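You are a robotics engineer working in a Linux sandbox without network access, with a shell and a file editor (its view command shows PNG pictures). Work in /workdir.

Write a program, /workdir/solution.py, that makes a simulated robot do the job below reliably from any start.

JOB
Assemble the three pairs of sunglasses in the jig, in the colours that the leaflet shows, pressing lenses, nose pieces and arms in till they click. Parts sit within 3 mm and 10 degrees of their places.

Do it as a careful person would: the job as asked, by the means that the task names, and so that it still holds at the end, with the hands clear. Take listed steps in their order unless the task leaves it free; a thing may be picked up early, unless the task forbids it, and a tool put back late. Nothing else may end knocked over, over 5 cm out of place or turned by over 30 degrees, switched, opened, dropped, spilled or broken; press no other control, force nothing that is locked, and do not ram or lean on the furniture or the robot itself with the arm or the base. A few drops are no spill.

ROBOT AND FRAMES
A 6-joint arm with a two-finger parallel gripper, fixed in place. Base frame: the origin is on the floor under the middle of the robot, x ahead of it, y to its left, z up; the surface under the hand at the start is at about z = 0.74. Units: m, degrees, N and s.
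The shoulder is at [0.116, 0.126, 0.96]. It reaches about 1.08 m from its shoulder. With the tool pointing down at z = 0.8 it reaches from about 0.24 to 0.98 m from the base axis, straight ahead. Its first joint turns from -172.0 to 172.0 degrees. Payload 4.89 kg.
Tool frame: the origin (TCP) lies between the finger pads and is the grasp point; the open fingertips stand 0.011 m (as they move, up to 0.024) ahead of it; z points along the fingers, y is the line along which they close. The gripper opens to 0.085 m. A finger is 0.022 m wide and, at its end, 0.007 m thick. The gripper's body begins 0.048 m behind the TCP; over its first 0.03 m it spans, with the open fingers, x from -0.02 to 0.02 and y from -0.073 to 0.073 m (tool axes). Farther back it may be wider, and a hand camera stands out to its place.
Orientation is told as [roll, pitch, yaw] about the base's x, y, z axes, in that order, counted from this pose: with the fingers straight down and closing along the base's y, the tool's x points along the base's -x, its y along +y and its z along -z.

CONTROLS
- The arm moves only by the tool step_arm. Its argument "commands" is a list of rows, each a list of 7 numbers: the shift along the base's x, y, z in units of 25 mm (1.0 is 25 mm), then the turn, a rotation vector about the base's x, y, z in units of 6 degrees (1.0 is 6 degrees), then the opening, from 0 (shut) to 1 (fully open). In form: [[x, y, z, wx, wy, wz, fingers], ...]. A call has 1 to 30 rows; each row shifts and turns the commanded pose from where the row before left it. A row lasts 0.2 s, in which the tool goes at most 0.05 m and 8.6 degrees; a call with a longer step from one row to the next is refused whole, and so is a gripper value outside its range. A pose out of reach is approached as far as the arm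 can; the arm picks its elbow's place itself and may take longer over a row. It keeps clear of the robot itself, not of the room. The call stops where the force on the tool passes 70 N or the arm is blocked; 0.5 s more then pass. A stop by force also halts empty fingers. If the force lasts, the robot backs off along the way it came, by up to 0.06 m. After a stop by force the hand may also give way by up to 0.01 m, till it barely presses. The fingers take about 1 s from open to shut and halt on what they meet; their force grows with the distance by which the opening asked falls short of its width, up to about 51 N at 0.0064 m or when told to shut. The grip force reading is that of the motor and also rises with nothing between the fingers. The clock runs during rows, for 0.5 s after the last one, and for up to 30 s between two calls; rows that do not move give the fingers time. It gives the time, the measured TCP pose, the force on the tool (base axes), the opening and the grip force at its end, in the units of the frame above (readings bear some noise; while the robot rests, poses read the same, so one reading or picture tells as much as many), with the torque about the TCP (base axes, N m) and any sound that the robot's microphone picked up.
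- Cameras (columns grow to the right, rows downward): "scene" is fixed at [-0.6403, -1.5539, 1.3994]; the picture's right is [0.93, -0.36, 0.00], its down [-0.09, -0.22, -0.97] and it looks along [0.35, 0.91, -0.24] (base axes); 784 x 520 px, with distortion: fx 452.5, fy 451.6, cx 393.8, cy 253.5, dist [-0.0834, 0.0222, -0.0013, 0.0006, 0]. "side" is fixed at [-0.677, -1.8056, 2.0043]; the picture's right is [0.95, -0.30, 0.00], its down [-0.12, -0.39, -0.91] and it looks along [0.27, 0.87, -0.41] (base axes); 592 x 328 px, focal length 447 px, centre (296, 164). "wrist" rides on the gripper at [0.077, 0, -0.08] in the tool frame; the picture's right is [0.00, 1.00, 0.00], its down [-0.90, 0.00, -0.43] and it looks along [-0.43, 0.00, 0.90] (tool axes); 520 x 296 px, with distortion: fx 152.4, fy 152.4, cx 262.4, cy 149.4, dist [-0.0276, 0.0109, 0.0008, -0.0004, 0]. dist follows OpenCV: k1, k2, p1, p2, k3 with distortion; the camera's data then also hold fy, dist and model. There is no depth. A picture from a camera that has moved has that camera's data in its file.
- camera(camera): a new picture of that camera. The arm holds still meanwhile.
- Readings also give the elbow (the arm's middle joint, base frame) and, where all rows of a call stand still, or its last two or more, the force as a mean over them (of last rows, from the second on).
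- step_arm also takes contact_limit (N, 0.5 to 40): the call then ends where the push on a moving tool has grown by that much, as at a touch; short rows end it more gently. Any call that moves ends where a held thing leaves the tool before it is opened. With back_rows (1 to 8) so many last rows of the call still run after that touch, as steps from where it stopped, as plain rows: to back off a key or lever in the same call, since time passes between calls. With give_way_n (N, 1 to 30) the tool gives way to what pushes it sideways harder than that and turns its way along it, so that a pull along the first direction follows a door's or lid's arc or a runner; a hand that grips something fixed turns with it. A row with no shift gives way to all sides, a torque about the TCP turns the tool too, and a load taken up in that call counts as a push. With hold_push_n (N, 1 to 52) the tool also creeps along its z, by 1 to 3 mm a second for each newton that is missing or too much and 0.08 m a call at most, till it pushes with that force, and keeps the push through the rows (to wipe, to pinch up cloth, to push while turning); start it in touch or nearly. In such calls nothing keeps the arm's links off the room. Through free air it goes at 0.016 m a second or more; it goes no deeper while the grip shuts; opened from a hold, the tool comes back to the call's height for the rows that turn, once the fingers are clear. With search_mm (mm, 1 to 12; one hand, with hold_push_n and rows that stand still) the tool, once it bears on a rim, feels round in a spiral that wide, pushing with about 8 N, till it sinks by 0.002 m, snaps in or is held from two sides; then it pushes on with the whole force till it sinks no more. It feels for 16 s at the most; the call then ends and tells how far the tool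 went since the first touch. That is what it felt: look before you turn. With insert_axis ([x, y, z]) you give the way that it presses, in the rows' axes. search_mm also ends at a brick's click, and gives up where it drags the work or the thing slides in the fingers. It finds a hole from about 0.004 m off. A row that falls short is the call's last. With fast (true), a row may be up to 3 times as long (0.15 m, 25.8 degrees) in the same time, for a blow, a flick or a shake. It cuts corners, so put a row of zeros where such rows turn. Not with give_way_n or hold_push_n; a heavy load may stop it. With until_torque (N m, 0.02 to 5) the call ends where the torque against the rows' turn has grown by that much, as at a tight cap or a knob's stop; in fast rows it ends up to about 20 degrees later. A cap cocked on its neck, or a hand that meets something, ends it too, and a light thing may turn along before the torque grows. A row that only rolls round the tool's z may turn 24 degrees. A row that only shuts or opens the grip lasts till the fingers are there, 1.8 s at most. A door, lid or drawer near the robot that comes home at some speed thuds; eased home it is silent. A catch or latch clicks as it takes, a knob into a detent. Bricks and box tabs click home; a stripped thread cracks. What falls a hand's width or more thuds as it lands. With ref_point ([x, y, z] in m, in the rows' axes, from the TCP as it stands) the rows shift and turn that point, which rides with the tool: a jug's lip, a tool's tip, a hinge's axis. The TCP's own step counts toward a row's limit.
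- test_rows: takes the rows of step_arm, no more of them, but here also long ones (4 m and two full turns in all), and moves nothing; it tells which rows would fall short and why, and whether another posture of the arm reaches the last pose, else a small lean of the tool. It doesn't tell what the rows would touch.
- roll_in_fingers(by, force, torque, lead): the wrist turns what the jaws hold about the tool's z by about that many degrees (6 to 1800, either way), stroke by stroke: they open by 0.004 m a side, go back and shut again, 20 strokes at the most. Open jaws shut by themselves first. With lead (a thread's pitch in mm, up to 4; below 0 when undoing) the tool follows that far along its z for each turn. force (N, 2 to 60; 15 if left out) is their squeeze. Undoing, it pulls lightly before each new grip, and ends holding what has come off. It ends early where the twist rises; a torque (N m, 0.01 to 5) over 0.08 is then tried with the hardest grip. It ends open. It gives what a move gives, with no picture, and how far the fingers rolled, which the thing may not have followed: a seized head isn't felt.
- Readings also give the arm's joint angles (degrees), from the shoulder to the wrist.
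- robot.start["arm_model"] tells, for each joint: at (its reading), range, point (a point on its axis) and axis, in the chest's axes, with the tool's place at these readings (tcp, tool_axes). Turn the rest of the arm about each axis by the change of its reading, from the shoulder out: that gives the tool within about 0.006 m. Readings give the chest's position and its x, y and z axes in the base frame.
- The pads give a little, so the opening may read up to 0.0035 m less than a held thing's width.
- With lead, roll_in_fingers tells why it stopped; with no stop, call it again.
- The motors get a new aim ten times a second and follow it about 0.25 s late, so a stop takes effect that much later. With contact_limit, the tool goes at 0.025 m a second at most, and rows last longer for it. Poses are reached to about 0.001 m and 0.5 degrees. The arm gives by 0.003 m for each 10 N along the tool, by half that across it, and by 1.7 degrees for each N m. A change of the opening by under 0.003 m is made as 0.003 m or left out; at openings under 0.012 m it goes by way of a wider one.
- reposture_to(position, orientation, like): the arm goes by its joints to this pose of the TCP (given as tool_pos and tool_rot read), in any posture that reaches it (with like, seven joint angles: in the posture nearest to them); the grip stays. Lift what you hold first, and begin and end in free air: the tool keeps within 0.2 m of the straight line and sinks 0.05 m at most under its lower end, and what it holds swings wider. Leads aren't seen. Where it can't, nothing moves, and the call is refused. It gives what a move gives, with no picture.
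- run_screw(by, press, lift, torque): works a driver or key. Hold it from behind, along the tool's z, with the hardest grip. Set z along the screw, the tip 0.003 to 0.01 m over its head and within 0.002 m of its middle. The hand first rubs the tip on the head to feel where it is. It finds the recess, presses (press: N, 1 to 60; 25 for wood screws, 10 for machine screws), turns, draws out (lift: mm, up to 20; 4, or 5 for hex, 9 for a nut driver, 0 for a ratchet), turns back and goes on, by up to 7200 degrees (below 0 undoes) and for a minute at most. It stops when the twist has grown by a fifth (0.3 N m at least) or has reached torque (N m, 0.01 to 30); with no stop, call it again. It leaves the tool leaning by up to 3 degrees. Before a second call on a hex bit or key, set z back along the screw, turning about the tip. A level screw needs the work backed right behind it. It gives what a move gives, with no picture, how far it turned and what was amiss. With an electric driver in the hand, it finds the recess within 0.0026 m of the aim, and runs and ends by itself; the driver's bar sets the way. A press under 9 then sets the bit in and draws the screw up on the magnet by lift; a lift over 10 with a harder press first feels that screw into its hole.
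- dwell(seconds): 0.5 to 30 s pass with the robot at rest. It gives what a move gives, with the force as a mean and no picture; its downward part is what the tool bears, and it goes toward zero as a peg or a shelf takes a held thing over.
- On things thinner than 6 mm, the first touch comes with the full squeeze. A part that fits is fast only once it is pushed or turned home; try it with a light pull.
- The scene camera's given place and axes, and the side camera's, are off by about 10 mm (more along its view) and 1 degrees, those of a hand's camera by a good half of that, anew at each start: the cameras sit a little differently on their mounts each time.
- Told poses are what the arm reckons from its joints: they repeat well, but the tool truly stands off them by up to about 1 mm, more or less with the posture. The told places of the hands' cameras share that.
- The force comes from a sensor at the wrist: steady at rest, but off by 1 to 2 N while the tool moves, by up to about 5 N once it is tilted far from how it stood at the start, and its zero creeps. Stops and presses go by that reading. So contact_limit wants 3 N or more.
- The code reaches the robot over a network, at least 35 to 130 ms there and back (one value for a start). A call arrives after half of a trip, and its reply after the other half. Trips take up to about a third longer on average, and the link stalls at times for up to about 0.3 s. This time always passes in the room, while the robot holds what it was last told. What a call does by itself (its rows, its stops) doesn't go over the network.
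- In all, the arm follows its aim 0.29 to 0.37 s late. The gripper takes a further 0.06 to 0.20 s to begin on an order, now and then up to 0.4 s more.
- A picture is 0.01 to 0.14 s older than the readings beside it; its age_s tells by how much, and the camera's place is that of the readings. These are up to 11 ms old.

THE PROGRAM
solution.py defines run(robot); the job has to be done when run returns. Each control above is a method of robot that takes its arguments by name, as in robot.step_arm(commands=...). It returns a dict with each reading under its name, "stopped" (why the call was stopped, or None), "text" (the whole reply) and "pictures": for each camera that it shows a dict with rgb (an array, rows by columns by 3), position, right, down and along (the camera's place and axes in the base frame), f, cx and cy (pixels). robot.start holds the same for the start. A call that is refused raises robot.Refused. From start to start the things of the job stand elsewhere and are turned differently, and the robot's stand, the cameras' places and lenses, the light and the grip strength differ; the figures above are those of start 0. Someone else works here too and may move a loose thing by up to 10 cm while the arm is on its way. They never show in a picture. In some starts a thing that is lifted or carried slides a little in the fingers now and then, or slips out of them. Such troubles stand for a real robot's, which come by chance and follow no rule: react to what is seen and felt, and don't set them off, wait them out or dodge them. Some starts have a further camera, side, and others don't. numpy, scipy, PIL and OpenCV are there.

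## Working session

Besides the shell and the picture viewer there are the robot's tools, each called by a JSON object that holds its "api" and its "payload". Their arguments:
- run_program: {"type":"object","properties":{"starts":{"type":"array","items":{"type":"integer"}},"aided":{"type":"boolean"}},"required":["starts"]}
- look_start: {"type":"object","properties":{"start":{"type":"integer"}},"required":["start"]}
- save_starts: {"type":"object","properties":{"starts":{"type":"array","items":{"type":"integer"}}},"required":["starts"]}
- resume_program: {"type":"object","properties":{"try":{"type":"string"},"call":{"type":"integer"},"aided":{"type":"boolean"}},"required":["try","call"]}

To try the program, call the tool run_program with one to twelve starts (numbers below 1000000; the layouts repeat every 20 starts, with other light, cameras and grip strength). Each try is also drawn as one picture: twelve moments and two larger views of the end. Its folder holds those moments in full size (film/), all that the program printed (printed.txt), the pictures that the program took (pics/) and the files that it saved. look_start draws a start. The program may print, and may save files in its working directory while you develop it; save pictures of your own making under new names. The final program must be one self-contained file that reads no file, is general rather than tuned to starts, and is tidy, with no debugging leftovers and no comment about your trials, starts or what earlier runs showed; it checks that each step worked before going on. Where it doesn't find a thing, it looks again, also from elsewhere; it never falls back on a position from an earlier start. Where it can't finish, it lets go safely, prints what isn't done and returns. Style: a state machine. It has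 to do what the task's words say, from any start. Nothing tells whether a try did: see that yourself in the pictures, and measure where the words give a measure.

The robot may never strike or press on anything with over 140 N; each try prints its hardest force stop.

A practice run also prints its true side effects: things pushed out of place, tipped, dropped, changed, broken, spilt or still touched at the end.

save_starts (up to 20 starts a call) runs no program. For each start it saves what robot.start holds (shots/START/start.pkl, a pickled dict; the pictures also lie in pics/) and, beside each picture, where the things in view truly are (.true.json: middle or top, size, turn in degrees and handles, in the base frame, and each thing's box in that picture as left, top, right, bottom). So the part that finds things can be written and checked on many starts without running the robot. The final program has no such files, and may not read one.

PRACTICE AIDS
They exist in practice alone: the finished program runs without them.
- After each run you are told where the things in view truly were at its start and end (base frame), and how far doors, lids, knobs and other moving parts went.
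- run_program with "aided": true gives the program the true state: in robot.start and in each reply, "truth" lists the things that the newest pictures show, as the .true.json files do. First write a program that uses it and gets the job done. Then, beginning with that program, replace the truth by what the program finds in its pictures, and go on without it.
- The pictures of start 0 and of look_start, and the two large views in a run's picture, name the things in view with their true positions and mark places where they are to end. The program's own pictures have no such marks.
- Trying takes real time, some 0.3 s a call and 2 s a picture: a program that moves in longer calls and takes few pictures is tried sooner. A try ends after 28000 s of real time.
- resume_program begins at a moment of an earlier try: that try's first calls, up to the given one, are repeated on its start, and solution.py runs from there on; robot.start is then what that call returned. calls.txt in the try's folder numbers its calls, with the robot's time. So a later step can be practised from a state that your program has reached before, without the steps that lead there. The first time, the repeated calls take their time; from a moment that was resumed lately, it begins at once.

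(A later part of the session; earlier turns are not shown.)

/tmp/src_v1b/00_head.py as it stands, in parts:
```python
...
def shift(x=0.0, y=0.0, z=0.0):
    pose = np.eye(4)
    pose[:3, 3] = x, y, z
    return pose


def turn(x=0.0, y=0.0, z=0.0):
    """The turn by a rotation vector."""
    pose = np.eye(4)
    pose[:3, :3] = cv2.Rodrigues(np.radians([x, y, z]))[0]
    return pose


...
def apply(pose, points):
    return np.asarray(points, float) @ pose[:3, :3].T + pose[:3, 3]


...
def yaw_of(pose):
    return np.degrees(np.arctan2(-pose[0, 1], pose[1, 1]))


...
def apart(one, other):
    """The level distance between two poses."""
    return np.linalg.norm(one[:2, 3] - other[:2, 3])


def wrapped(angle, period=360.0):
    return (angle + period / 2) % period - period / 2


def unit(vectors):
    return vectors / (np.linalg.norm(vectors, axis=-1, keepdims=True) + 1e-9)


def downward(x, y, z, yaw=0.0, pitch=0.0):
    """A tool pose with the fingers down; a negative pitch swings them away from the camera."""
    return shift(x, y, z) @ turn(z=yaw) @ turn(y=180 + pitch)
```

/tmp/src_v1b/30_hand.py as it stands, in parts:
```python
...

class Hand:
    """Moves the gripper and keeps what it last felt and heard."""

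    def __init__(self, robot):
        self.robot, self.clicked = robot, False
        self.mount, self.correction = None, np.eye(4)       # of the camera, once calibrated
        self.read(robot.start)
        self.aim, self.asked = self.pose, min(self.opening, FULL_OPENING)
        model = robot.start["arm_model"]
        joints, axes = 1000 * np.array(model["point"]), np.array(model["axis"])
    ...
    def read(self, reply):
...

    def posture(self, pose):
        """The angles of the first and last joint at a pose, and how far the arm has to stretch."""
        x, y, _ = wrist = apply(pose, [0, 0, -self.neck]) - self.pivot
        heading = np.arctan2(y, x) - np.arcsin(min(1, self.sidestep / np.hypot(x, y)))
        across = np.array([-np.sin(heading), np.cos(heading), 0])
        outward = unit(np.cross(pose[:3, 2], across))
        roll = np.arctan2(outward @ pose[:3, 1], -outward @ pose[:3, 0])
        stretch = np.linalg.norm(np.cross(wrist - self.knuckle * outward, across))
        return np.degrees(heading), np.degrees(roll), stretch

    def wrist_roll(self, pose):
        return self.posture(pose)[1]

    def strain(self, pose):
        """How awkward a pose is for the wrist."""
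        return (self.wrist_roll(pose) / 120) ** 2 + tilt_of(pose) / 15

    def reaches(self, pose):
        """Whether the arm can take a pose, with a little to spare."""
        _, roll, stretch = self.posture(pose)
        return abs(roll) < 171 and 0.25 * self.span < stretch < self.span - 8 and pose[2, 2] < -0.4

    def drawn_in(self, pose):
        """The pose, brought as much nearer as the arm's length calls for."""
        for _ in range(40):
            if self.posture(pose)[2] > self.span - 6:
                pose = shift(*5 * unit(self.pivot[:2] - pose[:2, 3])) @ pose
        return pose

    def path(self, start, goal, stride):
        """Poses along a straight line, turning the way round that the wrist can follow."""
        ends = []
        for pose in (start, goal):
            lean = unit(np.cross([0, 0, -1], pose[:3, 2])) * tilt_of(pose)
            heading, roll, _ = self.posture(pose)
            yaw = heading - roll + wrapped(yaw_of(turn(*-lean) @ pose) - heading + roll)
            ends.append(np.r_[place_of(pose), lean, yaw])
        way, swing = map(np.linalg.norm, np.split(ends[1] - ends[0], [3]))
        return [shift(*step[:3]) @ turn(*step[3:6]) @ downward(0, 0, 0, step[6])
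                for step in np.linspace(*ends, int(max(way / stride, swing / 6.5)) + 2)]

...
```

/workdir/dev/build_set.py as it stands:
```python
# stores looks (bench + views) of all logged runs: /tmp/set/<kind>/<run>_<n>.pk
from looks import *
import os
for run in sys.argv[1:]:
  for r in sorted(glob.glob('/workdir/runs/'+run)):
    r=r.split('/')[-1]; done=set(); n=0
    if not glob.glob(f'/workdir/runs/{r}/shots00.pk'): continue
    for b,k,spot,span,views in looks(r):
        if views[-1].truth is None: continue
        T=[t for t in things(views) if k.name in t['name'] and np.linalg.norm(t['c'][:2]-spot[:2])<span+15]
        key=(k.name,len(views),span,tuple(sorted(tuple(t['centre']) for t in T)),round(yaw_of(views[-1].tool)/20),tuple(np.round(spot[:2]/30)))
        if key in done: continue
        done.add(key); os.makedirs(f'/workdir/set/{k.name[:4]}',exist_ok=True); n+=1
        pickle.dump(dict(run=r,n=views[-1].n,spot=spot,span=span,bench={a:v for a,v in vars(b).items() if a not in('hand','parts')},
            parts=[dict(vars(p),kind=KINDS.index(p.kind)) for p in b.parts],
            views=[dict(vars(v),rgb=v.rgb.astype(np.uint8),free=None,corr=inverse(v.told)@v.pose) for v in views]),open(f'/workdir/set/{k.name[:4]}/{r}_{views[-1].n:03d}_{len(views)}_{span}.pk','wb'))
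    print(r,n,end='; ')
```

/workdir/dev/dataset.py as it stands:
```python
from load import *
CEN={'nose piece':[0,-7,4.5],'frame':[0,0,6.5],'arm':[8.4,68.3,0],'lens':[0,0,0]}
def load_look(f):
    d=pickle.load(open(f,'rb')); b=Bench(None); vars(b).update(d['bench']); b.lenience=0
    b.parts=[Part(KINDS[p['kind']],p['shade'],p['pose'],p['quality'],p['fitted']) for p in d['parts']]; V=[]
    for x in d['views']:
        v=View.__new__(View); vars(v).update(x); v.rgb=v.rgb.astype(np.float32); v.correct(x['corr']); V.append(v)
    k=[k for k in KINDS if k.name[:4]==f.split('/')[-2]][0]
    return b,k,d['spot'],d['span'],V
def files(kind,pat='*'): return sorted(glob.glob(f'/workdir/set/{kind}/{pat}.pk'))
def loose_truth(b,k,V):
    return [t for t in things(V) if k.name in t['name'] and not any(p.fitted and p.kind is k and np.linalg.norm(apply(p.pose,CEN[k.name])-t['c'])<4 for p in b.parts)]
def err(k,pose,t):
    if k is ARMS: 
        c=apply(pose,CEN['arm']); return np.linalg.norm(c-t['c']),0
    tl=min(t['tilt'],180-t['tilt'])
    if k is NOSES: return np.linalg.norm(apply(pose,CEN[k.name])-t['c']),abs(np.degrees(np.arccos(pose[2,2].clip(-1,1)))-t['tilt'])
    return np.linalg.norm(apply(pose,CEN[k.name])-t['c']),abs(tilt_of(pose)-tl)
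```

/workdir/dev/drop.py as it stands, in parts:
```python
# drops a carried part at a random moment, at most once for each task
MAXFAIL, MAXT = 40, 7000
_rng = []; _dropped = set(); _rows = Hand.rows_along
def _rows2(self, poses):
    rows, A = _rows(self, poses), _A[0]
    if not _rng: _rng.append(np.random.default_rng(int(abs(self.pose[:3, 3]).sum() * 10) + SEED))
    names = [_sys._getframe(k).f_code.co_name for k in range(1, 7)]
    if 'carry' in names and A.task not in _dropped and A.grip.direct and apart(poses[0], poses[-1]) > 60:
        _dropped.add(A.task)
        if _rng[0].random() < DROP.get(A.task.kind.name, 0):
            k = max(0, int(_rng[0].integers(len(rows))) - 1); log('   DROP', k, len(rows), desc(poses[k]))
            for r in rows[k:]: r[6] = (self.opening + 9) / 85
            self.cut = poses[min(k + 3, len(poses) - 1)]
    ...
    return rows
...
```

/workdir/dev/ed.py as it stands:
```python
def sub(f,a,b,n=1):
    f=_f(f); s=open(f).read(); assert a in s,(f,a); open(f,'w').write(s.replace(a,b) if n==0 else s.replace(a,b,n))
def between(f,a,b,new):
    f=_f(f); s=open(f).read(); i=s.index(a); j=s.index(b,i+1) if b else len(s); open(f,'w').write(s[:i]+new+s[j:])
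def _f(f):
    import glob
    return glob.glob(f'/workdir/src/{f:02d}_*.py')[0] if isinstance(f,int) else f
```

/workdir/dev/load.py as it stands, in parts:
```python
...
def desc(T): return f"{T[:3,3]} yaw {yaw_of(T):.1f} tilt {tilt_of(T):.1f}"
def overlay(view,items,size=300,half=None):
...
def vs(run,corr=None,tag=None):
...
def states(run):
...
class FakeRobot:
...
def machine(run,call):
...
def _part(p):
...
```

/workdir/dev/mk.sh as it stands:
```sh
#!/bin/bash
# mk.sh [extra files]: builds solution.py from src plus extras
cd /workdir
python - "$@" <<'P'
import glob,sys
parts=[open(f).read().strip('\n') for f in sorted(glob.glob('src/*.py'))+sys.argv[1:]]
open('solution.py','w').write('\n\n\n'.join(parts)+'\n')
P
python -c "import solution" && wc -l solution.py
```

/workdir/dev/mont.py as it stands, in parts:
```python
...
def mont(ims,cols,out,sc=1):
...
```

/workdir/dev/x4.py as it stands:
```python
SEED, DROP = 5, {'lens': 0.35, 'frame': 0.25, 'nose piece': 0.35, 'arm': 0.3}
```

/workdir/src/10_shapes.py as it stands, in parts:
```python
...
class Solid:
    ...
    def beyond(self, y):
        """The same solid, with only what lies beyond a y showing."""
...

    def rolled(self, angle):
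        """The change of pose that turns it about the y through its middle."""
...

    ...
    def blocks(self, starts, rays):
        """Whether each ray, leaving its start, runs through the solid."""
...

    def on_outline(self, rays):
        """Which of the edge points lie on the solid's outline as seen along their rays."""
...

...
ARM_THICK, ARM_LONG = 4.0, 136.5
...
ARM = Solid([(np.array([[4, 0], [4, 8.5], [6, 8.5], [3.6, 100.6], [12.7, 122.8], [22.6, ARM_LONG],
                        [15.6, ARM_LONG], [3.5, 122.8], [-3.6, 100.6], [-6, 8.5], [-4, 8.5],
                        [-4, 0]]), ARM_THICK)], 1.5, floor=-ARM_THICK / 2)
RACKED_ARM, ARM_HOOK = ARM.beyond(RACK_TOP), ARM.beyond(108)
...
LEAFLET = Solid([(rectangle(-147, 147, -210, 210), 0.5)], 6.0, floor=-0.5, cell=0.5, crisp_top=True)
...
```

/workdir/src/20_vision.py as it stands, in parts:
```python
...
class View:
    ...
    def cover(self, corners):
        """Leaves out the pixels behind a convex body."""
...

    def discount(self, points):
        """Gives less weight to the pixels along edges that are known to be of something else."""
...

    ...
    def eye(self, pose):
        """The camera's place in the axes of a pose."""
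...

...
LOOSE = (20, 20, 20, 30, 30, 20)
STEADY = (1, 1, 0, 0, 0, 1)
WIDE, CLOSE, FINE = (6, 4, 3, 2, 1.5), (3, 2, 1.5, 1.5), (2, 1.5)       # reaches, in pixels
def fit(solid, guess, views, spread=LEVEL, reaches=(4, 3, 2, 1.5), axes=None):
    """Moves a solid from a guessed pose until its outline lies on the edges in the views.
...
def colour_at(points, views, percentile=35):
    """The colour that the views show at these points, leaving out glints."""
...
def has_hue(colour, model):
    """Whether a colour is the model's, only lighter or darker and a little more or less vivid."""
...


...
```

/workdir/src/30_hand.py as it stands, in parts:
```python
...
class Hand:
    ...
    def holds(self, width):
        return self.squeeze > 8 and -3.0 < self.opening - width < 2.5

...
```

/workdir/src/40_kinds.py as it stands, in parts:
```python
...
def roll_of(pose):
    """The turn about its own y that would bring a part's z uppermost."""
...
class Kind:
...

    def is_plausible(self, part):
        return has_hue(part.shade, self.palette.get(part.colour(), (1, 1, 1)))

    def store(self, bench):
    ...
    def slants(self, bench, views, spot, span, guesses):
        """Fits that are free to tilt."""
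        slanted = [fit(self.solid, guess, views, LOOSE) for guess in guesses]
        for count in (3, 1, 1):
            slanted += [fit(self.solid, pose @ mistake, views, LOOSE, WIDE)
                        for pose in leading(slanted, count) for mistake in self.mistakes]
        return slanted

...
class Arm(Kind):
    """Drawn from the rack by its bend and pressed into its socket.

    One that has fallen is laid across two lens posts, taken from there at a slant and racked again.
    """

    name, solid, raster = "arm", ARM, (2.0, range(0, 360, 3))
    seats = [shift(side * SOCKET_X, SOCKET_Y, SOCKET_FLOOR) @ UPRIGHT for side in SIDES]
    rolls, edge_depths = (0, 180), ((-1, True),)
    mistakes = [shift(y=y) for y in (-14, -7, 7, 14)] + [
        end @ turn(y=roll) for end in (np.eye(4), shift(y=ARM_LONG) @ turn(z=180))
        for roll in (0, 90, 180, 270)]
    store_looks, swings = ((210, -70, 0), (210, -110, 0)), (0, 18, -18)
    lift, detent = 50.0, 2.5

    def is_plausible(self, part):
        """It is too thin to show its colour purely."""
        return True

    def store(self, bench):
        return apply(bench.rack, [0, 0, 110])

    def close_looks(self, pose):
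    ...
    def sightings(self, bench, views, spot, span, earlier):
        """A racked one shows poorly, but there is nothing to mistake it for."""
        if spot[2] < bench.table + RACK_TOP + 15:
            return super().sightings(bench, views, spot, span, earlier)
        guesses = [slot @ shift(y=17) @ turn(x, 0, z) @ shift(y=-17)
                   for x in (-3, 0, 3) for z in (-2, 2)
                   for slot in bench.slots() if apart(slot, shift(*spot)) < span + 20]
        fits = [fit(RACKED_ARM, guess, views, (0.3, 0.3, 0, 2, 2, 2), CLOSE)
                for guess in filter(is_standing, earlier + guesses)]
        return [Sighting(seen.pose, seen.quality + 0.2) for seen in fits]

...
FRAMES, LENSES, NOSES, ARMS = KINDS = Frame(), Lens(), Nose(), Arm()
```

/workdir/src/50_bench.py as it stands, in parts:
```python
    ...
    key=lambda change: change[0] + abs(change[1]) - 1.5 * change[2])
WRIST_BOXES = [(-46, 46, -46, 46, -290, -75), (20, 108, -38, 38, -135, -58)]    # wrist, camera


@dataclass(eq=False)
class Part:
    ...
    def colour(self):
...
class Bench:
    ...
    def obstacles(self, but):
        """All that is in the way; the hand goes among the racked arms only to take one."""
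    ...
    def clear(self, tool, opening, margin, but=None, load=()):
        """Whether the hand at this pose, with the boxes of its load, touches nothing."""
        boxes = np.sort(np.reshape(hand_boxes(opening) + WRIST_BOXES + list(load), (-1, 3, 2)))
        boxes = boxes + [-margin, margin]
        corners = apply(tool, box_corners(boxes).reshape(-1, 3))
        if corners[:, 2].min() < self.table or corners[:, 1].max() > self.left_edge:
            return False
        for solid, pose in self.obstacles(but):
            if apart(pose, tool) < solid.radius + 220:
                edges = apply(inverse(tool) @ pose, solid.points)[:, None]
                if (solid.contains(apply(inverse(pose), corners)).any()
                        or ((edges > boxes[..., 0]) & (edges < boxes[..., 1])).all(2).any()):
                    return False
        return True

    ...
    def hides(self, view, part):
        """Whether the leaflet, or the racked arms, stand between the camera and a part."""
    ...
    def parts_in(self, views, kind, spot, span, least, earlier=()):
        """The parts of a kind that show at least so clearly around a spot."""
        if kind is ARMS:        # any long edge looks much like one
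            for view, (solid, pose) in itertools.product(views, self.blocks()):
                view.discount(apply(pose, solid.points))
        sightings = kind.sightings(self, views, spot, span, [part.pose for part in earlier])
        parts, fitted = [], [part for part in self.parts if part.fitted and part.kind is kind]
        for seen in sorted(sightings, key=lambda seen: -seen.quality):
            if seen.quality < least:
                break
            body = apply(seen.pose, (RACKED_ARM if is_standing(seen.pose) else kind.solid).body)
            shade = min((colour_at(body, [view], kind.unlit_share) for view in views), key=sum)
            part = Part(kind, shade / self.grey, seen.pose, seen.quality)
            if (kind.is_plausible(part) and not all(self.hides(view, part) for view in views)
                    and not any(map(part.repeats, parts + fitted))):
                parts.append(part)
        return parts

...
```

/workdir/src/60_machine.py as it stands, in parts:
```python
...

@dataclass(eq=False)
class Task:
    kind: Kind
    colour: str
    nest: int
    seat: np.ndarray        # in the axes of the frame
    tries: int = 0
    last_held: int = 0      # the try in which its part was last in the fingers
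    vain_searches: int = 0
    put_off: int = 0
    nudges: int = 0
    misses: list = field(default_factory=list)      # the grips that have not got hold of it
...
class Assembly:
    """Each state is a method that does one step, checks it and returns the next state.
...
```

```bash
cd /workdir && export OMP_NUM_THREADS=1 OPENBLAS_NUM_THREADS=1 PYTHONPATH=$PYTHONPATH:dev:.; cat > dev/t2.py <<'E'
from load import *
A=machine('050_start69',1292); h,b=A.hand,A.bench
V=vs('050_start69')
class Creased(Solid):
    def edges_from(self, eye):
        rays = unit(eye - self.points)
        shown = self.on_outline(rays) | ~self.blocks(self.points + 5*self.cell*rays, rays)
        return self.points[shown], self.directions[shown]
C=copy.copy(ARM); C.__class__=Creased; CH=C.beyond(108)
T=shift(715,-414,757)@turn(z=124)@turn(x=-3)@turn(y=90)@shift(-8.4,-68.3,0)
print(desc(T),roll_of(T)); ims=[]
for idx in ([257,258,259],[295,296,297],[366,367,368]):
    views=[V[i] for i in idx]
    for view, (solid, pose) in itertools.product(views, b.blocks()): view.discount(apply(pose, solid.points))
    for X in (ARM,C):
      for rr in (FINE,(1.5,1,1)):
        s=fit(X,T,views,LOOSE,rr); print('  ',round(s.quality,2),[round(float(fit(X,s.pose,views,STEADY,(1.5,)).quality),2) for X in (ARM,ARM_HOOK,CH)],desc(s.pose),round(roll_of(s.pose)),apply(s.pose,ARM.middle))
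    ims+=[overlay(v,[(C,s.pose)],720) for v in views]
mont([ims[i] for i in (0,3,4,5)],2,'v/a.png',1)
E
python dev/t2.py
```

```text
[ 771.18 -376.11  768.96] yaw 124.0 tilt 90.0 -90.0
   0.75 [0.75, 0.77, 0.8] [ 770.8  -377.05  766.35] yaw 124.4 tilt 85.5 -85 [ 714.41 -414.85  755.47]
   0.75 [0.75, 0.77, 0.79] [ 770.82 -377.11  766.13] yaw 124.3 tilt 85.2 -85 [ 714.35 -414.85  755.42]
   0.77 [0.73, 0.77, 0.83] [ 770.87 -376.94  765.99] yaw 124.3 tilt 88.6 -89 [ 714.71 -415.07  755.05]
   0.77 [0.73, 0.77, 0.83] [ 770.96 -377.01  765.47] yaw 124.3 tilt 88.6 -89 [ 714.73 -415.11  754.81]
   0.79 [0.78, 0.82, 0.83] [ 770.28 -376.32  768.63] yaw 124.4 tilt 85.9 -86 [ 713.98 -414.11  757.29]
   0.77 [0.77, 0.79, 0.79] [ 770.21 -376.44  768.5 ] yaw 124.2 tilt 84.7 -85 [ 713.66 -413.96  757.43]
   0.8 [0.77, 0.84, 0.88] [ 770.35 -375.85  768.89] yaw 124.4 tilt 89.7 -90 [ 714.41 -414.11  757.33]
   0.79 [0.77, 0.84, 0.88] [ 770.25 -375.59  769.07] yaw 124.5 tilt 89.7 -90 [ 714.38 -413.95  757.47]
   0.81 [0.81, 0.87, 0.87] [ 770.43 -376.46  768.27] yaw 124.5 tilt 85.8 -86 [ 714.22 -414.36  756.82]
   0.8 [0.8, 0.86, 0.86] [ 770.1  -376.56  768.46] yaw 124.6 tilt 85.4 -85 [ 713.93 -414.46  756.83]
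   0.81 [0.8, 0.88, 0.91] [ 770.6  -376.09  768.32] yaw 124.5 tilt 89.3 -89 [ 714.69 -414.4   756.75]
   0.81 [0.8, 0.88, 0.91] [ 770.6  -375.96  768.36] yaw 124.6 tilt 89.3 -89 [ 714.74 -414.32  756.79]
```

View /workdir/v/a.png

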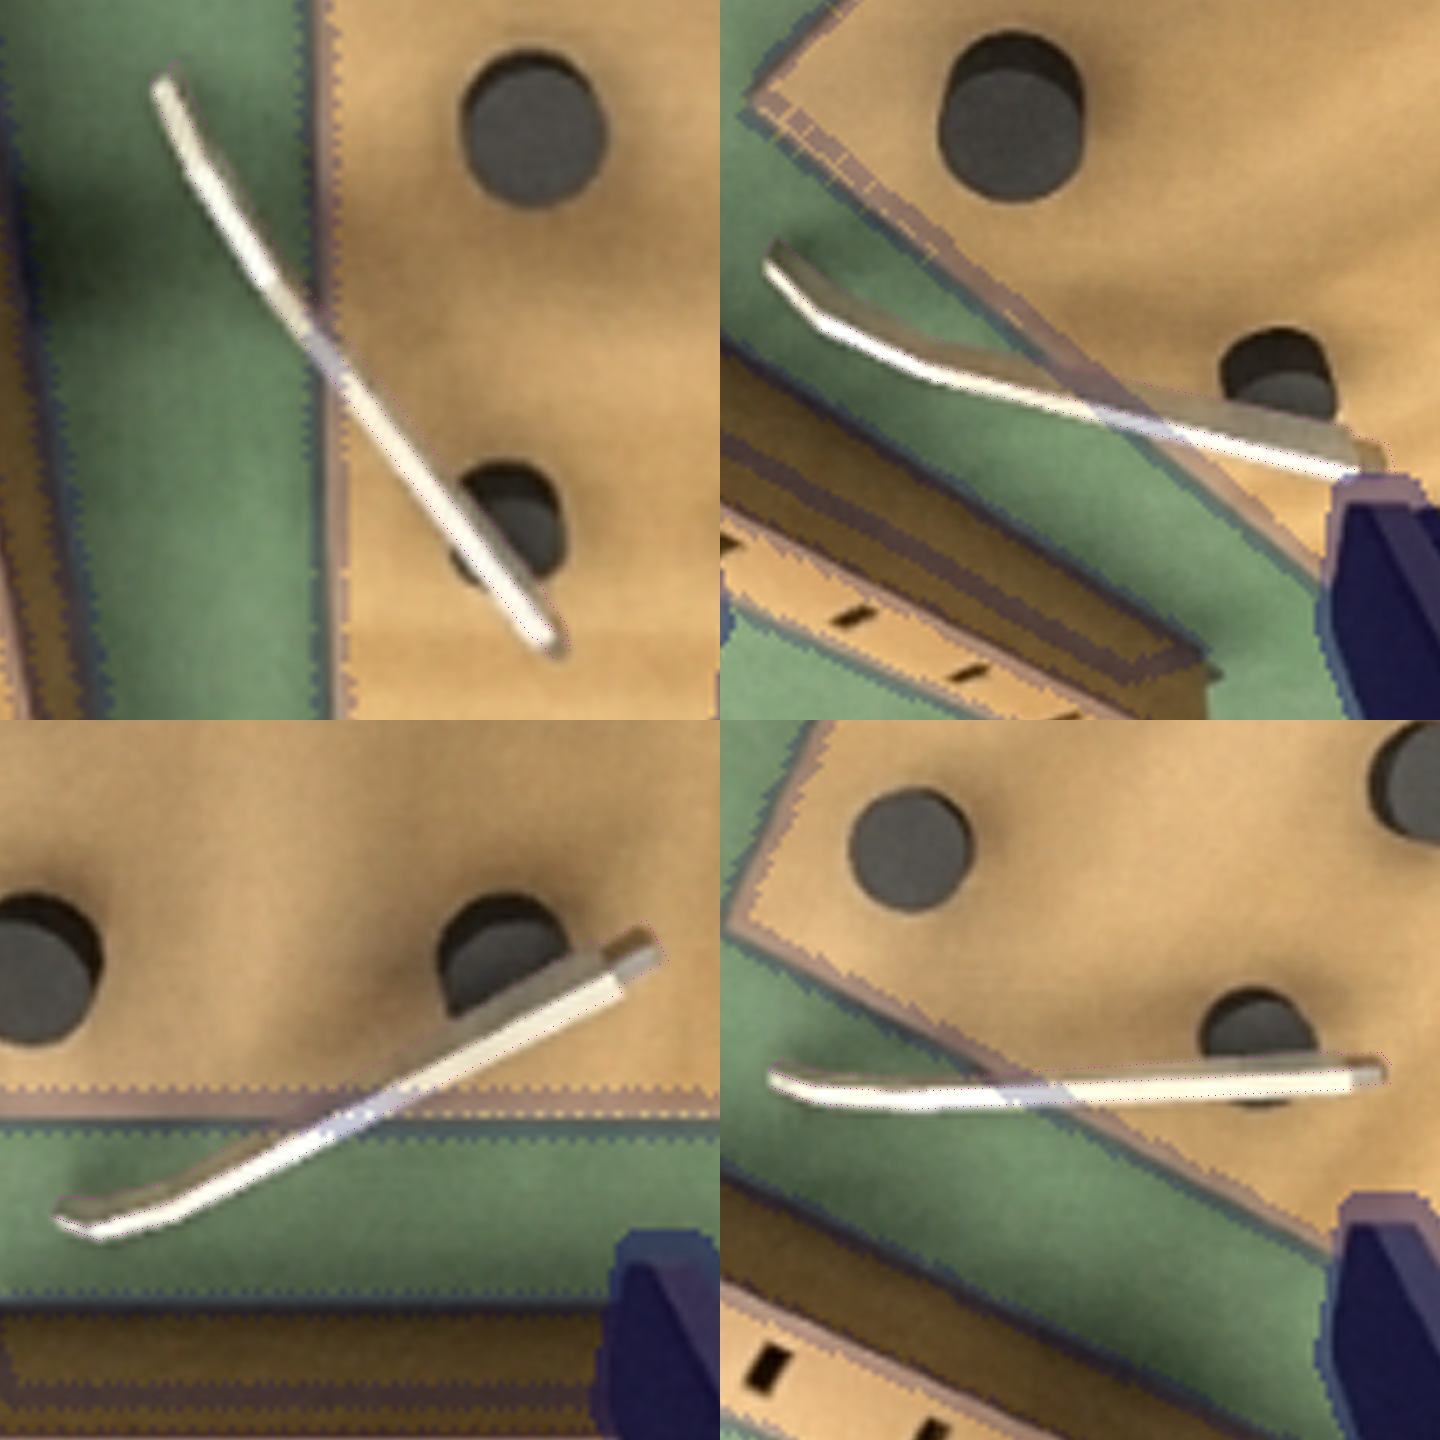

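```bash
cd /workdir && export OMP_NUM_THREADS=1 OPENBLAS_NUM_THREADS=1 PYTHONPATH=$PYTHONPATH:dev:.; cp -r src /tmp/src_v2; python dev/build_set.py '050*'; python - <<'E'
import glob,pickle,random
random.seed(1)
import numpy as np
from dataset import *
L=open('set/arm.txt').read().split('\n'); T=[];P=[]
for f in sorted(glob.glob('/workdir/set/arm/050*')):
    b,k,spot,span,V=load_look(f)
    if spot[2]>795: continue
    t=[t for t in loose_truth(b,k,V) if np.linalg.norm(t['c'][:2]-spot[:2])<span*0.9 and t['c'][2]<800]
    (T if t else P if span<50 else []).append(f)
print(len(T),len(P))
open('set/arm2.txt','w').write('\n'.join(L+T+random.sample(P,min(40,len(P)))))
E
time python dev/ev.py arm2 _3_24
```

```text
050_start64 134; 050_start65 54; 050_start66 252; 050_start67 87; 050_start68 84; 050_start69 131; 81 13
close true 97 median 0.82 | 0.59:050_69_199:t96 0.63:050_69_259:t93 0.63:050_69_304:t93 0.64:050_69_202:t96 0.67:050_64_375:t90 0.68:050_64_253:t90 0.72:050_65_199:t91 0.72:050_69_227:t95 0.73:037_27_215:t95 0.75:050_66_772:t82 0.75:050_67_217:t90 0.75:050_67_220:t90 0.76:030_12_193:t95 0.76:030_13_376:t90
close phantom 15 | 0.85:036_21_207:t7 0.77:036_21_210:t5 0.77:030_13_360:t8 0.74:050_69_309:t80 0.73:050_69_318:t77 0.67:050_64_354:t63 0.65:050_64_349:t62 0.58:050_69_363:t83 0.58:039_110_436:t45 0.55:050_69_430:t48
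close thr miss/phantom 0.52:0/14 0.56:0/9 0.60:1/7 0.64:4/7 0.68:5/5 0.72:8/5 0.76:17/3 0.80:35/1 0.84:70/1
  bad pose 050_64_253:t90:d2.9:0 050_64_375:t90:d5.6:0 050_69_199:t96:d3.7:0 050_69_202:t96:d13.7:0 050_69_259:t93:d17.5:0 050_69_304:t93:d12.7:0
far true 0 median [] | 
far phantom 0 | 
far thr miss/phantom 0.52:0/0 0.56:0/0 0.60:0/0 0.64:0/0 0.68:0/0 0.72:0/0 0.76:0/0 0.80:0/0 0.84:0/0
cpu 4.9 6.0
real	5m8.109s
user	10m3.348s
sys	0m0.283s
```

```bash
cd /workdir && export OMP_NUM_THREADS=1 OPENBLAS_NUM_THREADS=1 PYTHONPATH=$PYTHONPATH:dev:.; cat > dev/t.py <<'E'
from ed import *
sub(40,'''        for count in (3, 1, 1):
            slanted += [fit(self.solid, pose @ mistake, views, LOOSE, WIDE)
''','''        for count, reaches in ((3, WIDE), (1, WIDE), (2, FINE), (1, FINE)):
            slanted += [fit(self.solid, pose @ mistake, views, LOOSE, reaches)
''')
sub(40,'''    mistakes = [shift(y=y) for y in (-14, -7, 7, 14)] + [
        end @ turn(y=roll) for end in (np.eye(4), shift(y=ARM_LONG) @ turn(z=180))
        for roll in (0, 90, 180, 270)]
''','''    mistakes = [shift(y=y) for y in (-14, -7, 7, 14)] + [ARM.rolled(-25), ARM.rolled(25)] + [
        end @ turn(y=roll) for end in (np.eye(4), shift(y=ARM_LONG) @ turn(z=180))
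        for roll in (0, 90, 180, 270)]
''')
sub(40,'''    def is_plausible(self, part):
        return has_hue(part.shade, self.palette.get(part.colour(), (1, 1, 1)))
''','''    def is_plausible(self, colour, shades):
        return any(has_hue(shade, self.palette.get(colour, (1, 1, 1))) for shade in shades)
''')
sub(40,'''    def is_plausible(self, part):
''','''    def is_plausible(self, colour, shades):
''')
sub(50,'''            shade = min((colour_at(body, [view], kind.unlit_share) for view in views), key=sum)
            part = Part(kind, shade / self.grey, seen.pose, seen.quality)
            if (kind.is_plausible(part) and not all(self.hides(view, part) for view in views)
''','''            shades = [colour_at(body, [view], kind.unlit_share) / self.grey for view in views]
            part = Part(kind, min(shades, key=sum), seen.pose, seen.quality)
            if (kind.is_plausible(part.colour(), shades)
                    and not all(self.hides(view, part) for view in views)
''')
sub(50,'''        if kind is ARMS:        # any long edge looks much like one
            for view, (solid, pose) in itertools.product(views, self.blocks()):
                view.discount(apply(pose, solid.points))
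''','''        for view in views if kind is ARMS else ():      # any long edge looks much like one
            view.cover(apply(self.leaflet, LEAFLET.points))
            for solid, pose in self.blocks():
                view.discount(apply(pose, solid.points))
''')
E
python dev/t.py; cat > dev/t2.py <<'E'
from dataset import *
import random
random.seed(2)
L=[f for f in glob.glob('/workdir/set/arm/050*')]; random.shuffle(L); ims=[]
for f in L:
    b,k,spot,span,V=load_look(f)
    if spot[0]<b.leaflet[0,3]-130: continue
    v=V[-1]; v.cover(apply(b.leaflet,LEAFLET.points)); ims.append((v.rgb[...,::-1]*(0.6+0.4*v.free[...,None])+(1-v.free[...,None])*[60,0,0]).clip(0,255).astype(np.uint8))
    if len(ims)==16: break
mont(ims,4,'v/a.png',0.7)
E
python dev/t2.py
```

```text
(no output)
```

View /workdir/v/a.png

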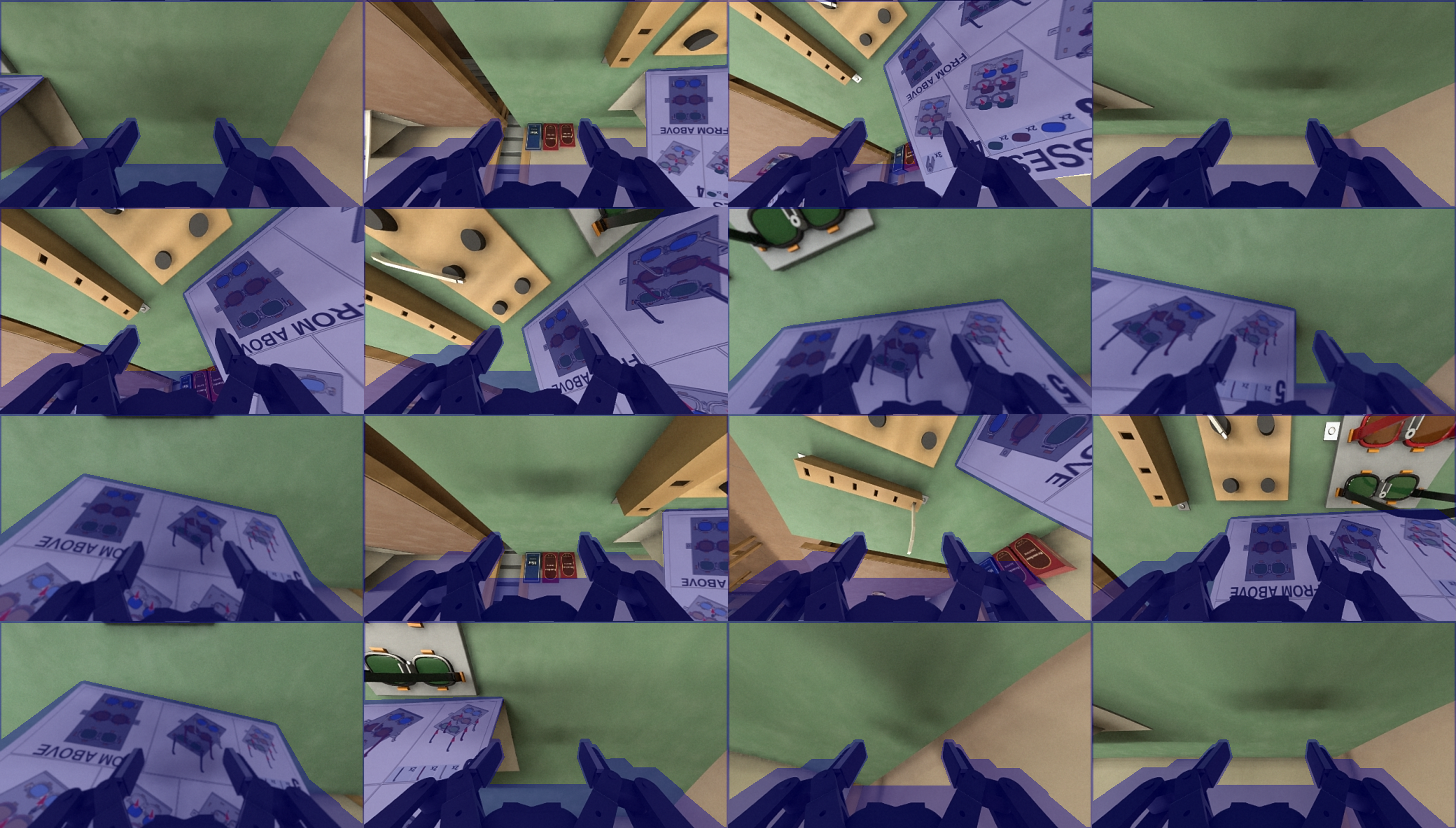

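```bash
cd /workdir && export OMP_NUM_THREADS=1 OPENBLAS_NUM_THREADS=1 PYTHONPATH=$PYTHONPATH:dev:.; time python dev/ev.py arm2 _3_24
```

```text
close true 97 median 0.82 | 0.63:050_69_304:t93 0.64:050_69_202:t96 0.64:050_69_259:t93 0.67:050_64_375:t90 0.68:050_64_253:t90 0.73:037_27_215:t95 0.73:050_65_199:t91 0.74:050_69_227:t95 0.75:050_66_772:t82 0.75:050_67_217:t90 0.75:050_67_220:t90 0.76:030_12_193:t95 0.76:030_13_376:t90 0.76:050_64_382:t90
close phantom 5 | 0.85:036_21_207:t7 0.77:036_21_210:t5 0.77:030_13_360:t8 0.56:050_64_338:t40 0.48:050_64_335:t42
close thr miss/phantom 0.52:0/4 0.56:0/4 0.60:0/3 0.64:3/3 0.68:4/3 0.72:5/3 0.76:16/3 0.80:35/1 0.84:70/1
  bad pose 050_64_253:t90:d4.2:0 050_64_375:t90:d5.7:0 050_69_202:t96:d13.7:0 050_69_259:t93:d18.2:0 050_69_304:t93:d5.7:0
far true 0 median [] | 
far phantom 0 | 
far thr miss/phantom 0.52:0/0 0.56:0/0 0.60:0/0 0.64:0/0 0.68:0/0 0.72:0/0 0.76:0/0 0.80:0/0 0.84:0/0
cpu 6.0 7.1
real	6m25.062s
user	12m26.097s
sys	0m0.388s
```

```bash
cd /workdir && export OMP_NUM_THREADS=1 OPENBLAS_NUM_THREADS=1 PYTHONPATH=$PYTHONPATH:dev:.; cat > dev/t.py <<'E'
from ed import *
between(30,'    def posture(self, pose):','    def strain(self, pose):','''    def posture(self, pose):
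        """How the arm stands when the tool is at a pose."""
        x, y, _ = wrist = apply(pose, [0, 0, -self.neck]) - self.pivot
        heading = np.arctan2(y, x) - np.arcsin(min(1, self.sidestep / np.hypot(x, y)))
        across = np.array([-np.sin(heading), np.cos(heading), 0])
        outward = unit(np.cross(pose[:3, 2], across))
        roll = np.arctan2(outward @ pose[:3, 1], -outward @ pose[:3, 0])
        reach = wrist - self.knuckle * outward - self.sidestep * across
        return Posture(np.degrees(heading), np.degrees(roll), across, reach, np.linalg.norm(reach))

    def forearm(self, pose):
        """Points along the middle of the forearm, and of the joint at its end."""
        arm = self.posture(pose)
        bend = np.sqrt(max(0, self.span ** 2 - arm.stretch ** 2))
        elbow = (arm.reach + bend * np.cross(unit(arm.reach), arm.across)) / 2
        joint = arm.reach + np.outer(np.linspace(-15, self.sidestep + 15, 5), arm.across)
        return self.pivot + np.vstack([np.linspace(elbow, arm.reach, 10), joint])

    def wrist_roll(self, pose):
        return self.posture(pose).roll

''')
sub(30,'''        _, roll, stretch = self.posture(pose)
        return abs(roll) < 171 and 0.25 * self.span < stretch < self.span - 8 and pose[2, 2] < -0.4
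''','''        arm = self.posture(pose)
        return (abs(arm.roll) < 171 and 0.25 * self.span < arm.stretch < self.span - 8
                and pose[2, 2] < -0.4)
''')
sub(30,'self.posture(pose)[2] >','self.posture(pose).stretch >')
sub(30,'''            heading, roll, _ = self.posture(pose)
            yaw = heading - roll + wrapped(yaw_of(turn(*-lean) @ pose) - heading + roll)
''','''            arm = self.posture(pose)
            about = arm.heading - arm.roll
            yaw = about + wrapped(yaw_of(turn(*-lean) @ pose) - about)
''')
sub(30,'''class Hand:
''','''@dataclass
class Posture:
    heading: float          # the angle of the arm's first joint
    roll: float             # the angle of its last joint
    across: np.ndarray      # the direction of the elbow's axis
    reach: np.ndarray       # from the shoulder to the end of the forearm
    stretch: float


class Hand:
''')
sub(50,'''# wrist, camera
''','''# wrist, camera
FOREARM_RADIUS = 56.0
''')
sub(50,'''        for solid, pose in self.obstacles(but):
            if apart(pose, tool)''','''        forearm = self.hand.forearm(tool)
        lowest = forearm[:, 2].min() - FOREARM_RADIUS
        for solid, pose in self.obstacles(but):
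            if lowest < pose[2, 3] + solid.radius:
                edges = apply(pose, solid.points[::1 + len(solid.points) // 150])
                if lowest < self.table or cdist(forearm, edges).min() < FOREARM_RADIUS:
                    return False
            if apart(pose, tool)''')
E
cat dev/ed.py; python dev/t.py; sed -n 42,75p src/30_hand.py
```

```text
def sub(f,a,b,n=1):
    f=_f(f); s=open(f).read(); assert a in s,(f,a); open(f,'w').write(s.replace(a,b) if n==0 else s.replace(a,b,n))
def between(f,a,b,new):
    f=_f(f); s=open(f).read(); i=s.index(a); j=s.index(b,i+1) if b else len(s); open(f,'w').write(s[:i]+new+s[j:])
def _f(f):
    import glob
    return glob.glob(f'/workdir/src/{f:02d}_*.py')[0] if isinstance(f,int) else f
        """A part is home once it has clicked, unless it has popped off again."""
        for sound in re.findall("snap|click|pop", " ".join(re.findall("heard:.*", reply["text"]))):
            self.clicked = sound != "pop"

    def posture(self, pose):
        """How the arm stands when the tool is at a pose."""
        x, y, _ = wrist = apply(pose, [0, 0, -self.neck]) - self.pivot
        heading = np.arctan2(y, x) - np.arcsin(min(1, self.sidestep / np.hypot(x, y)))
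        across = np.array([-np.sin(heading), np.cos(heading), 0])
        outward = unit(np.cross(pose[:3, 2], across))
        roll = np.arctan2(outward @ pose[:3, 1], -outward @ pose[:3, 0])
        reach = wrist - self.knuckle * outward - self.sidestep * across
        return Posture(np.degrees(heading), np.degrees(roll), across, reach, np.linalg.norm(reach))

    def forearm(self, pose):
        """Points along the middle of the forearm, and of the joint at its end."""
        arm = self.posture(pose)
        bend = np.sqrt(max(0, self.span ** 2 - arm.stretch ** 2))
        elbow = (arm.reach + bend * np.cross(unit(arm.reach), arm.across)) / 2
        joint = arm.reach + np.outer(np.linspace(-15, self.sidestep + 15, 5), arm.across)
        return self.pivot + np.vstack([np.linspace(elbow, arm.reach, 10), joint])

    def wrist_roll(self, pose):
        return self.posture(pose).roll

    def strain(self, pose):
        """How awkward a pose is for the wrist."""
        return (self.wrist_roll(pose) / 120) ** 2 + tilt_of(pose) / 15

    def reaches(self, pose):
        """Whether the arm can take a pose, with a little to spare."""
        arm = self.posture(pose)
        return (abs(arm.roll) < 171 and 0.25 * self.span < arm.stretch < self.span - 8
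                and pose[2, 2] < -0.4)
```

```bash
cd /workdir && export OMP_NUM_THREADS=1 OPENBLAS_NUM_THREADS=1 PYTHONPATH=$PYTHONPATH:dev:.; cat > dev/t.py <<'E'
from ed import *
between(50,'        forearm = self.hand.forearm(tool)\n','            if apart(pose, tool)','        for solid, pose in self.obstacles(but):\n')
sub(50,'''                    return False
        return True

    def can_take''','''                    return False
        return self.clear_for_forearm(tool, but)

    def clear_for_forearm(self, tool, but):
        forearm = self.hand.forearm(tool)
        edges = np.vstack([apply(pose, solid.points[::5]) for solid, pose in self.obstacles(but)])
        return min(cdist(forearm, edges).min(), forearm[:, 2].min() - self.table) > FOREARM_RADIUS

    def can_take''')
sub(40,'''    lift, detent = 50.0, 2.5
''','''    lift, detent, least_quality = 50.0, 2.5, 0.6
''')
sub(40,'seen.quality + 0.2) for seen in fits','seen.quality + 0.12) for seen in fits')
E
python dev/t.py; cat > dev/t2.py <<'E'
from load import *
import os
def gap(b,tool,but):
    f=b.hand.forearm(tool)
    names={id(v):k for k,v in globals().items() if isinstance(v,Solid)}
    return min([(cdist(f,apply(p,s.points[::5])).min(),names[id(s)]) for s,p in b.obstacles(but)]+[(f[:,2].min()-b.table,'table')])
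A=machine('050_start66',757); print(A.hand.forearm(A.hand.pose)[[0,9,10,14]], A.robot.start['elbow'])
print('blocked',gap(A.bench,downward(877.5,-633.7,851.7,-34.2,-51.5),None))
out=[]
for run in sorted(glob.glob('runs/0[345]*')):
    run=run[5:]
    if not os.path.exists(f'runs/{run}/states.pk') or run<'036': continue
    S=states(run); A=Assembly(FakeRobot(int(run.split('start')[1])))
    for d in S:
        if d['bench'].get('leaflet') is None: continue
        vars(A.bench).update(d['bench']); P=A.bench.parts=[_part(p) for p in d['parts']] if 0 else [__import__('load')._part(p) for p in d['parts']]
        part=None if d['part'] is None else P[d['part']]
        tools=[d['hand']['aim']]
        if d['state']=='pick': tools+=[part.pose@d['grip']['tool'], d['own']['rest']@d['grip']['tool']]
        for T in tools: out.append((*gap(A.bench,T,part or 1),run,d['call'],d['state'],desc(T)))
out.sort(); print(len(out))
for o in out[:25]: print(round(o[0]),*o[1:])
E
python dev/t2.py
```

```text
[[  49.84    0.01 1368.39]
 [ 444.14   -0.37 1261.57]
 [ 444.13  -15.37 1261.57]
 [ 444.28  148.7  1261.57]] [0.072, 0.0069, 1.385]
blocked (np.float64(43.7906294876134), 'FULL_RACK')
9239
45 ARM 050_start66 1083 recover [ 877.5 -633.7  851.7] yaw -34.2 tilt 51.5
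69 ARM 050_start66 3034 pick [631.25 279.19 773.16] yaw 0.1 tilt 42.2
74 ARM 050_start66 1085 choose [ 877.5 -633.7  881.7] yaw -34.2 tilt 51.5
74 ARM 050_start66 1085 locate [ 877.5 -633.7  881.7] yaw -34.2 tilt 51.5
105 ARM 050_start66 3048 choose [631.91 249.74 808.96] yaw -0.2 tilt 41.8
105 ARM 050_start66 3048 locate [631.91 249.74 808.96] yaw -0.2 tilt 41.8
109 FRAME 050_start65 748 pick [832.17  -5.98 762.89] yaw -124.5 tilt 57.6
117 ARM 050_start67 971 pick [711.52 212.04 765.43] yaw -7.6 tilt 0.0
124 ARM 050_start67 929 pick [683.47 194.92 765.43] yaw 0.2 tilt 0.0
134 ARM 050_start67 1262 plan [ 604.66 -325.67  821.88] yaw -60.0 tilt 30.0
134 ARM 050_start67 1262 rake [ 604.66 -325.67  821.88] yaw -60.0 tilt 30.0
137 FRAME 050_start65 755 gauge [832.08  -6.   790.89] yaw -124.4 tilt 57.6
137 FRAME 050_start65 755 set_aside [832.08  -6.   790.89] yaw -124.4 tilt 57.6
138 ARM 050_start66 1092 recover [ 899.62 -593.45  888.93] yaw -50.0 tilt 38.0
139 STAND 039_start115 242 pick [807.64 203.   801.31] yaw -60.0 tilt 20.0
139 STAND 039_start115 242 plan [807.64 203.   801.31] yaw -60.0 tilt 20.0
139 STAND 049_start115 214 pick [807.69 202.9  801.19] yaw -60.0 tilt 20.0
139 STAND 049_start115 214 plan [807.69 202.9  801.19] yaw -60.0 tilt 20.0
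139 STAND 040_start115 214 pick [807.63 202.83 801.28] yaw -60.0 tilt 20.0
139 STAND 040_start115 214 plan [807.63 202.83 801.28] yaw -60.0 tilt 20.0
142 FRAME 047_start47 1557 pick [674.   283.67 763.28] yaw -90.7 tilt 57.8
142 ARM 037_start33 429 pick [ 732.32 -407.01  779.57] yaw -92.6 tilt 23.6
147 STAND 039_start115 242 pick [802.93 219.85 769.5 ] yaw -18.9 tilt 0.0
147 STAND 049_start115 214 pick [802.96 219.88 769.5 ] yaw -18.9 tilt 0.0
147 STAND 040_start115 214 pick [803.01 219.95 769.4 ] yaw -18.9 tilt 0.0
```

```bash
cd /workdir && export OMP_NUM_THREADS=1 OPENBLAS_NUM_THREADS=1 PYTHONPATH=$PYTHONPATH:dev:.; time python dev/ev.py arm2 _130
```

```text
close true 0 median [] | 
close phantom 0 | 
close thr miss/phantom 0.44:0/0 0.48:0/0 0.52:0/0 0.56:0/0 0.60:0/0 0.64:0/0 0.68:0/0 0.72:0/0 0.76:0/0
  bad pose 
far true 31 median 0.82 | 0.46:050_69_261:t93 0.64:037_26_158:t90 0.68:050_69_301:t93 0.69:050_64_250:t90 0.72:037_27_209:t95 0.76:030_12_167:t94 0.76:050_65_193:t91 0.76:050_69_294:t93 0.77:050_64_294:t90 0.77:050_64_301:t90 0.78:037_26_188:t90 0.79:050_64_226:t90 0.80:050_69_224:t95 0.81:030_12_225:t90
far phantom 48 | 0.91:036_21_204:t0 0.85:033_16_330:t0 0.63:037_27_196:t32 0.58:030_13_423:t19 0.56:036_21_204:t5 0.56:030_13_424:t11 0.56:030_12_167:t9 0.55:037_27_196:t18 0.53:039_110_281:t86 0.51:039_110_286:t66
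far thr miss/phantom 0.44:0/18 0.48:1/12 0.52:1/9 0.56:1/7 0.60:1/3 0.64:1/2 0.68:2/2 0.72:4/2 0.76:5/2
cpu 4.0 7.0
real	2m26.946s
user	4m45.543s
sys	0m0.413s
```

```bash
cd /workdir && export OMP_NUM_THREADS=1 OPENBLAS_NUM_THREADS=1 PYTHONPATH=$PYTHONPATH:dev:.; cat > dev/t.py <<'E'
from ed import *
sub(50,'FOREARM_RADIUS = 56.0','FOREARM_RADIUS = 62.0       # with room to spare')
sub(30,'-3.0 < self.opening - width < 2.5','-3.0 < self.opening - width < max(2.5, width / 10)')
E
python dev/t.py; dev/mk.sh dev/dbg.py dev/x4.py dev/drop.py
```

```text
2230 solution.py
```

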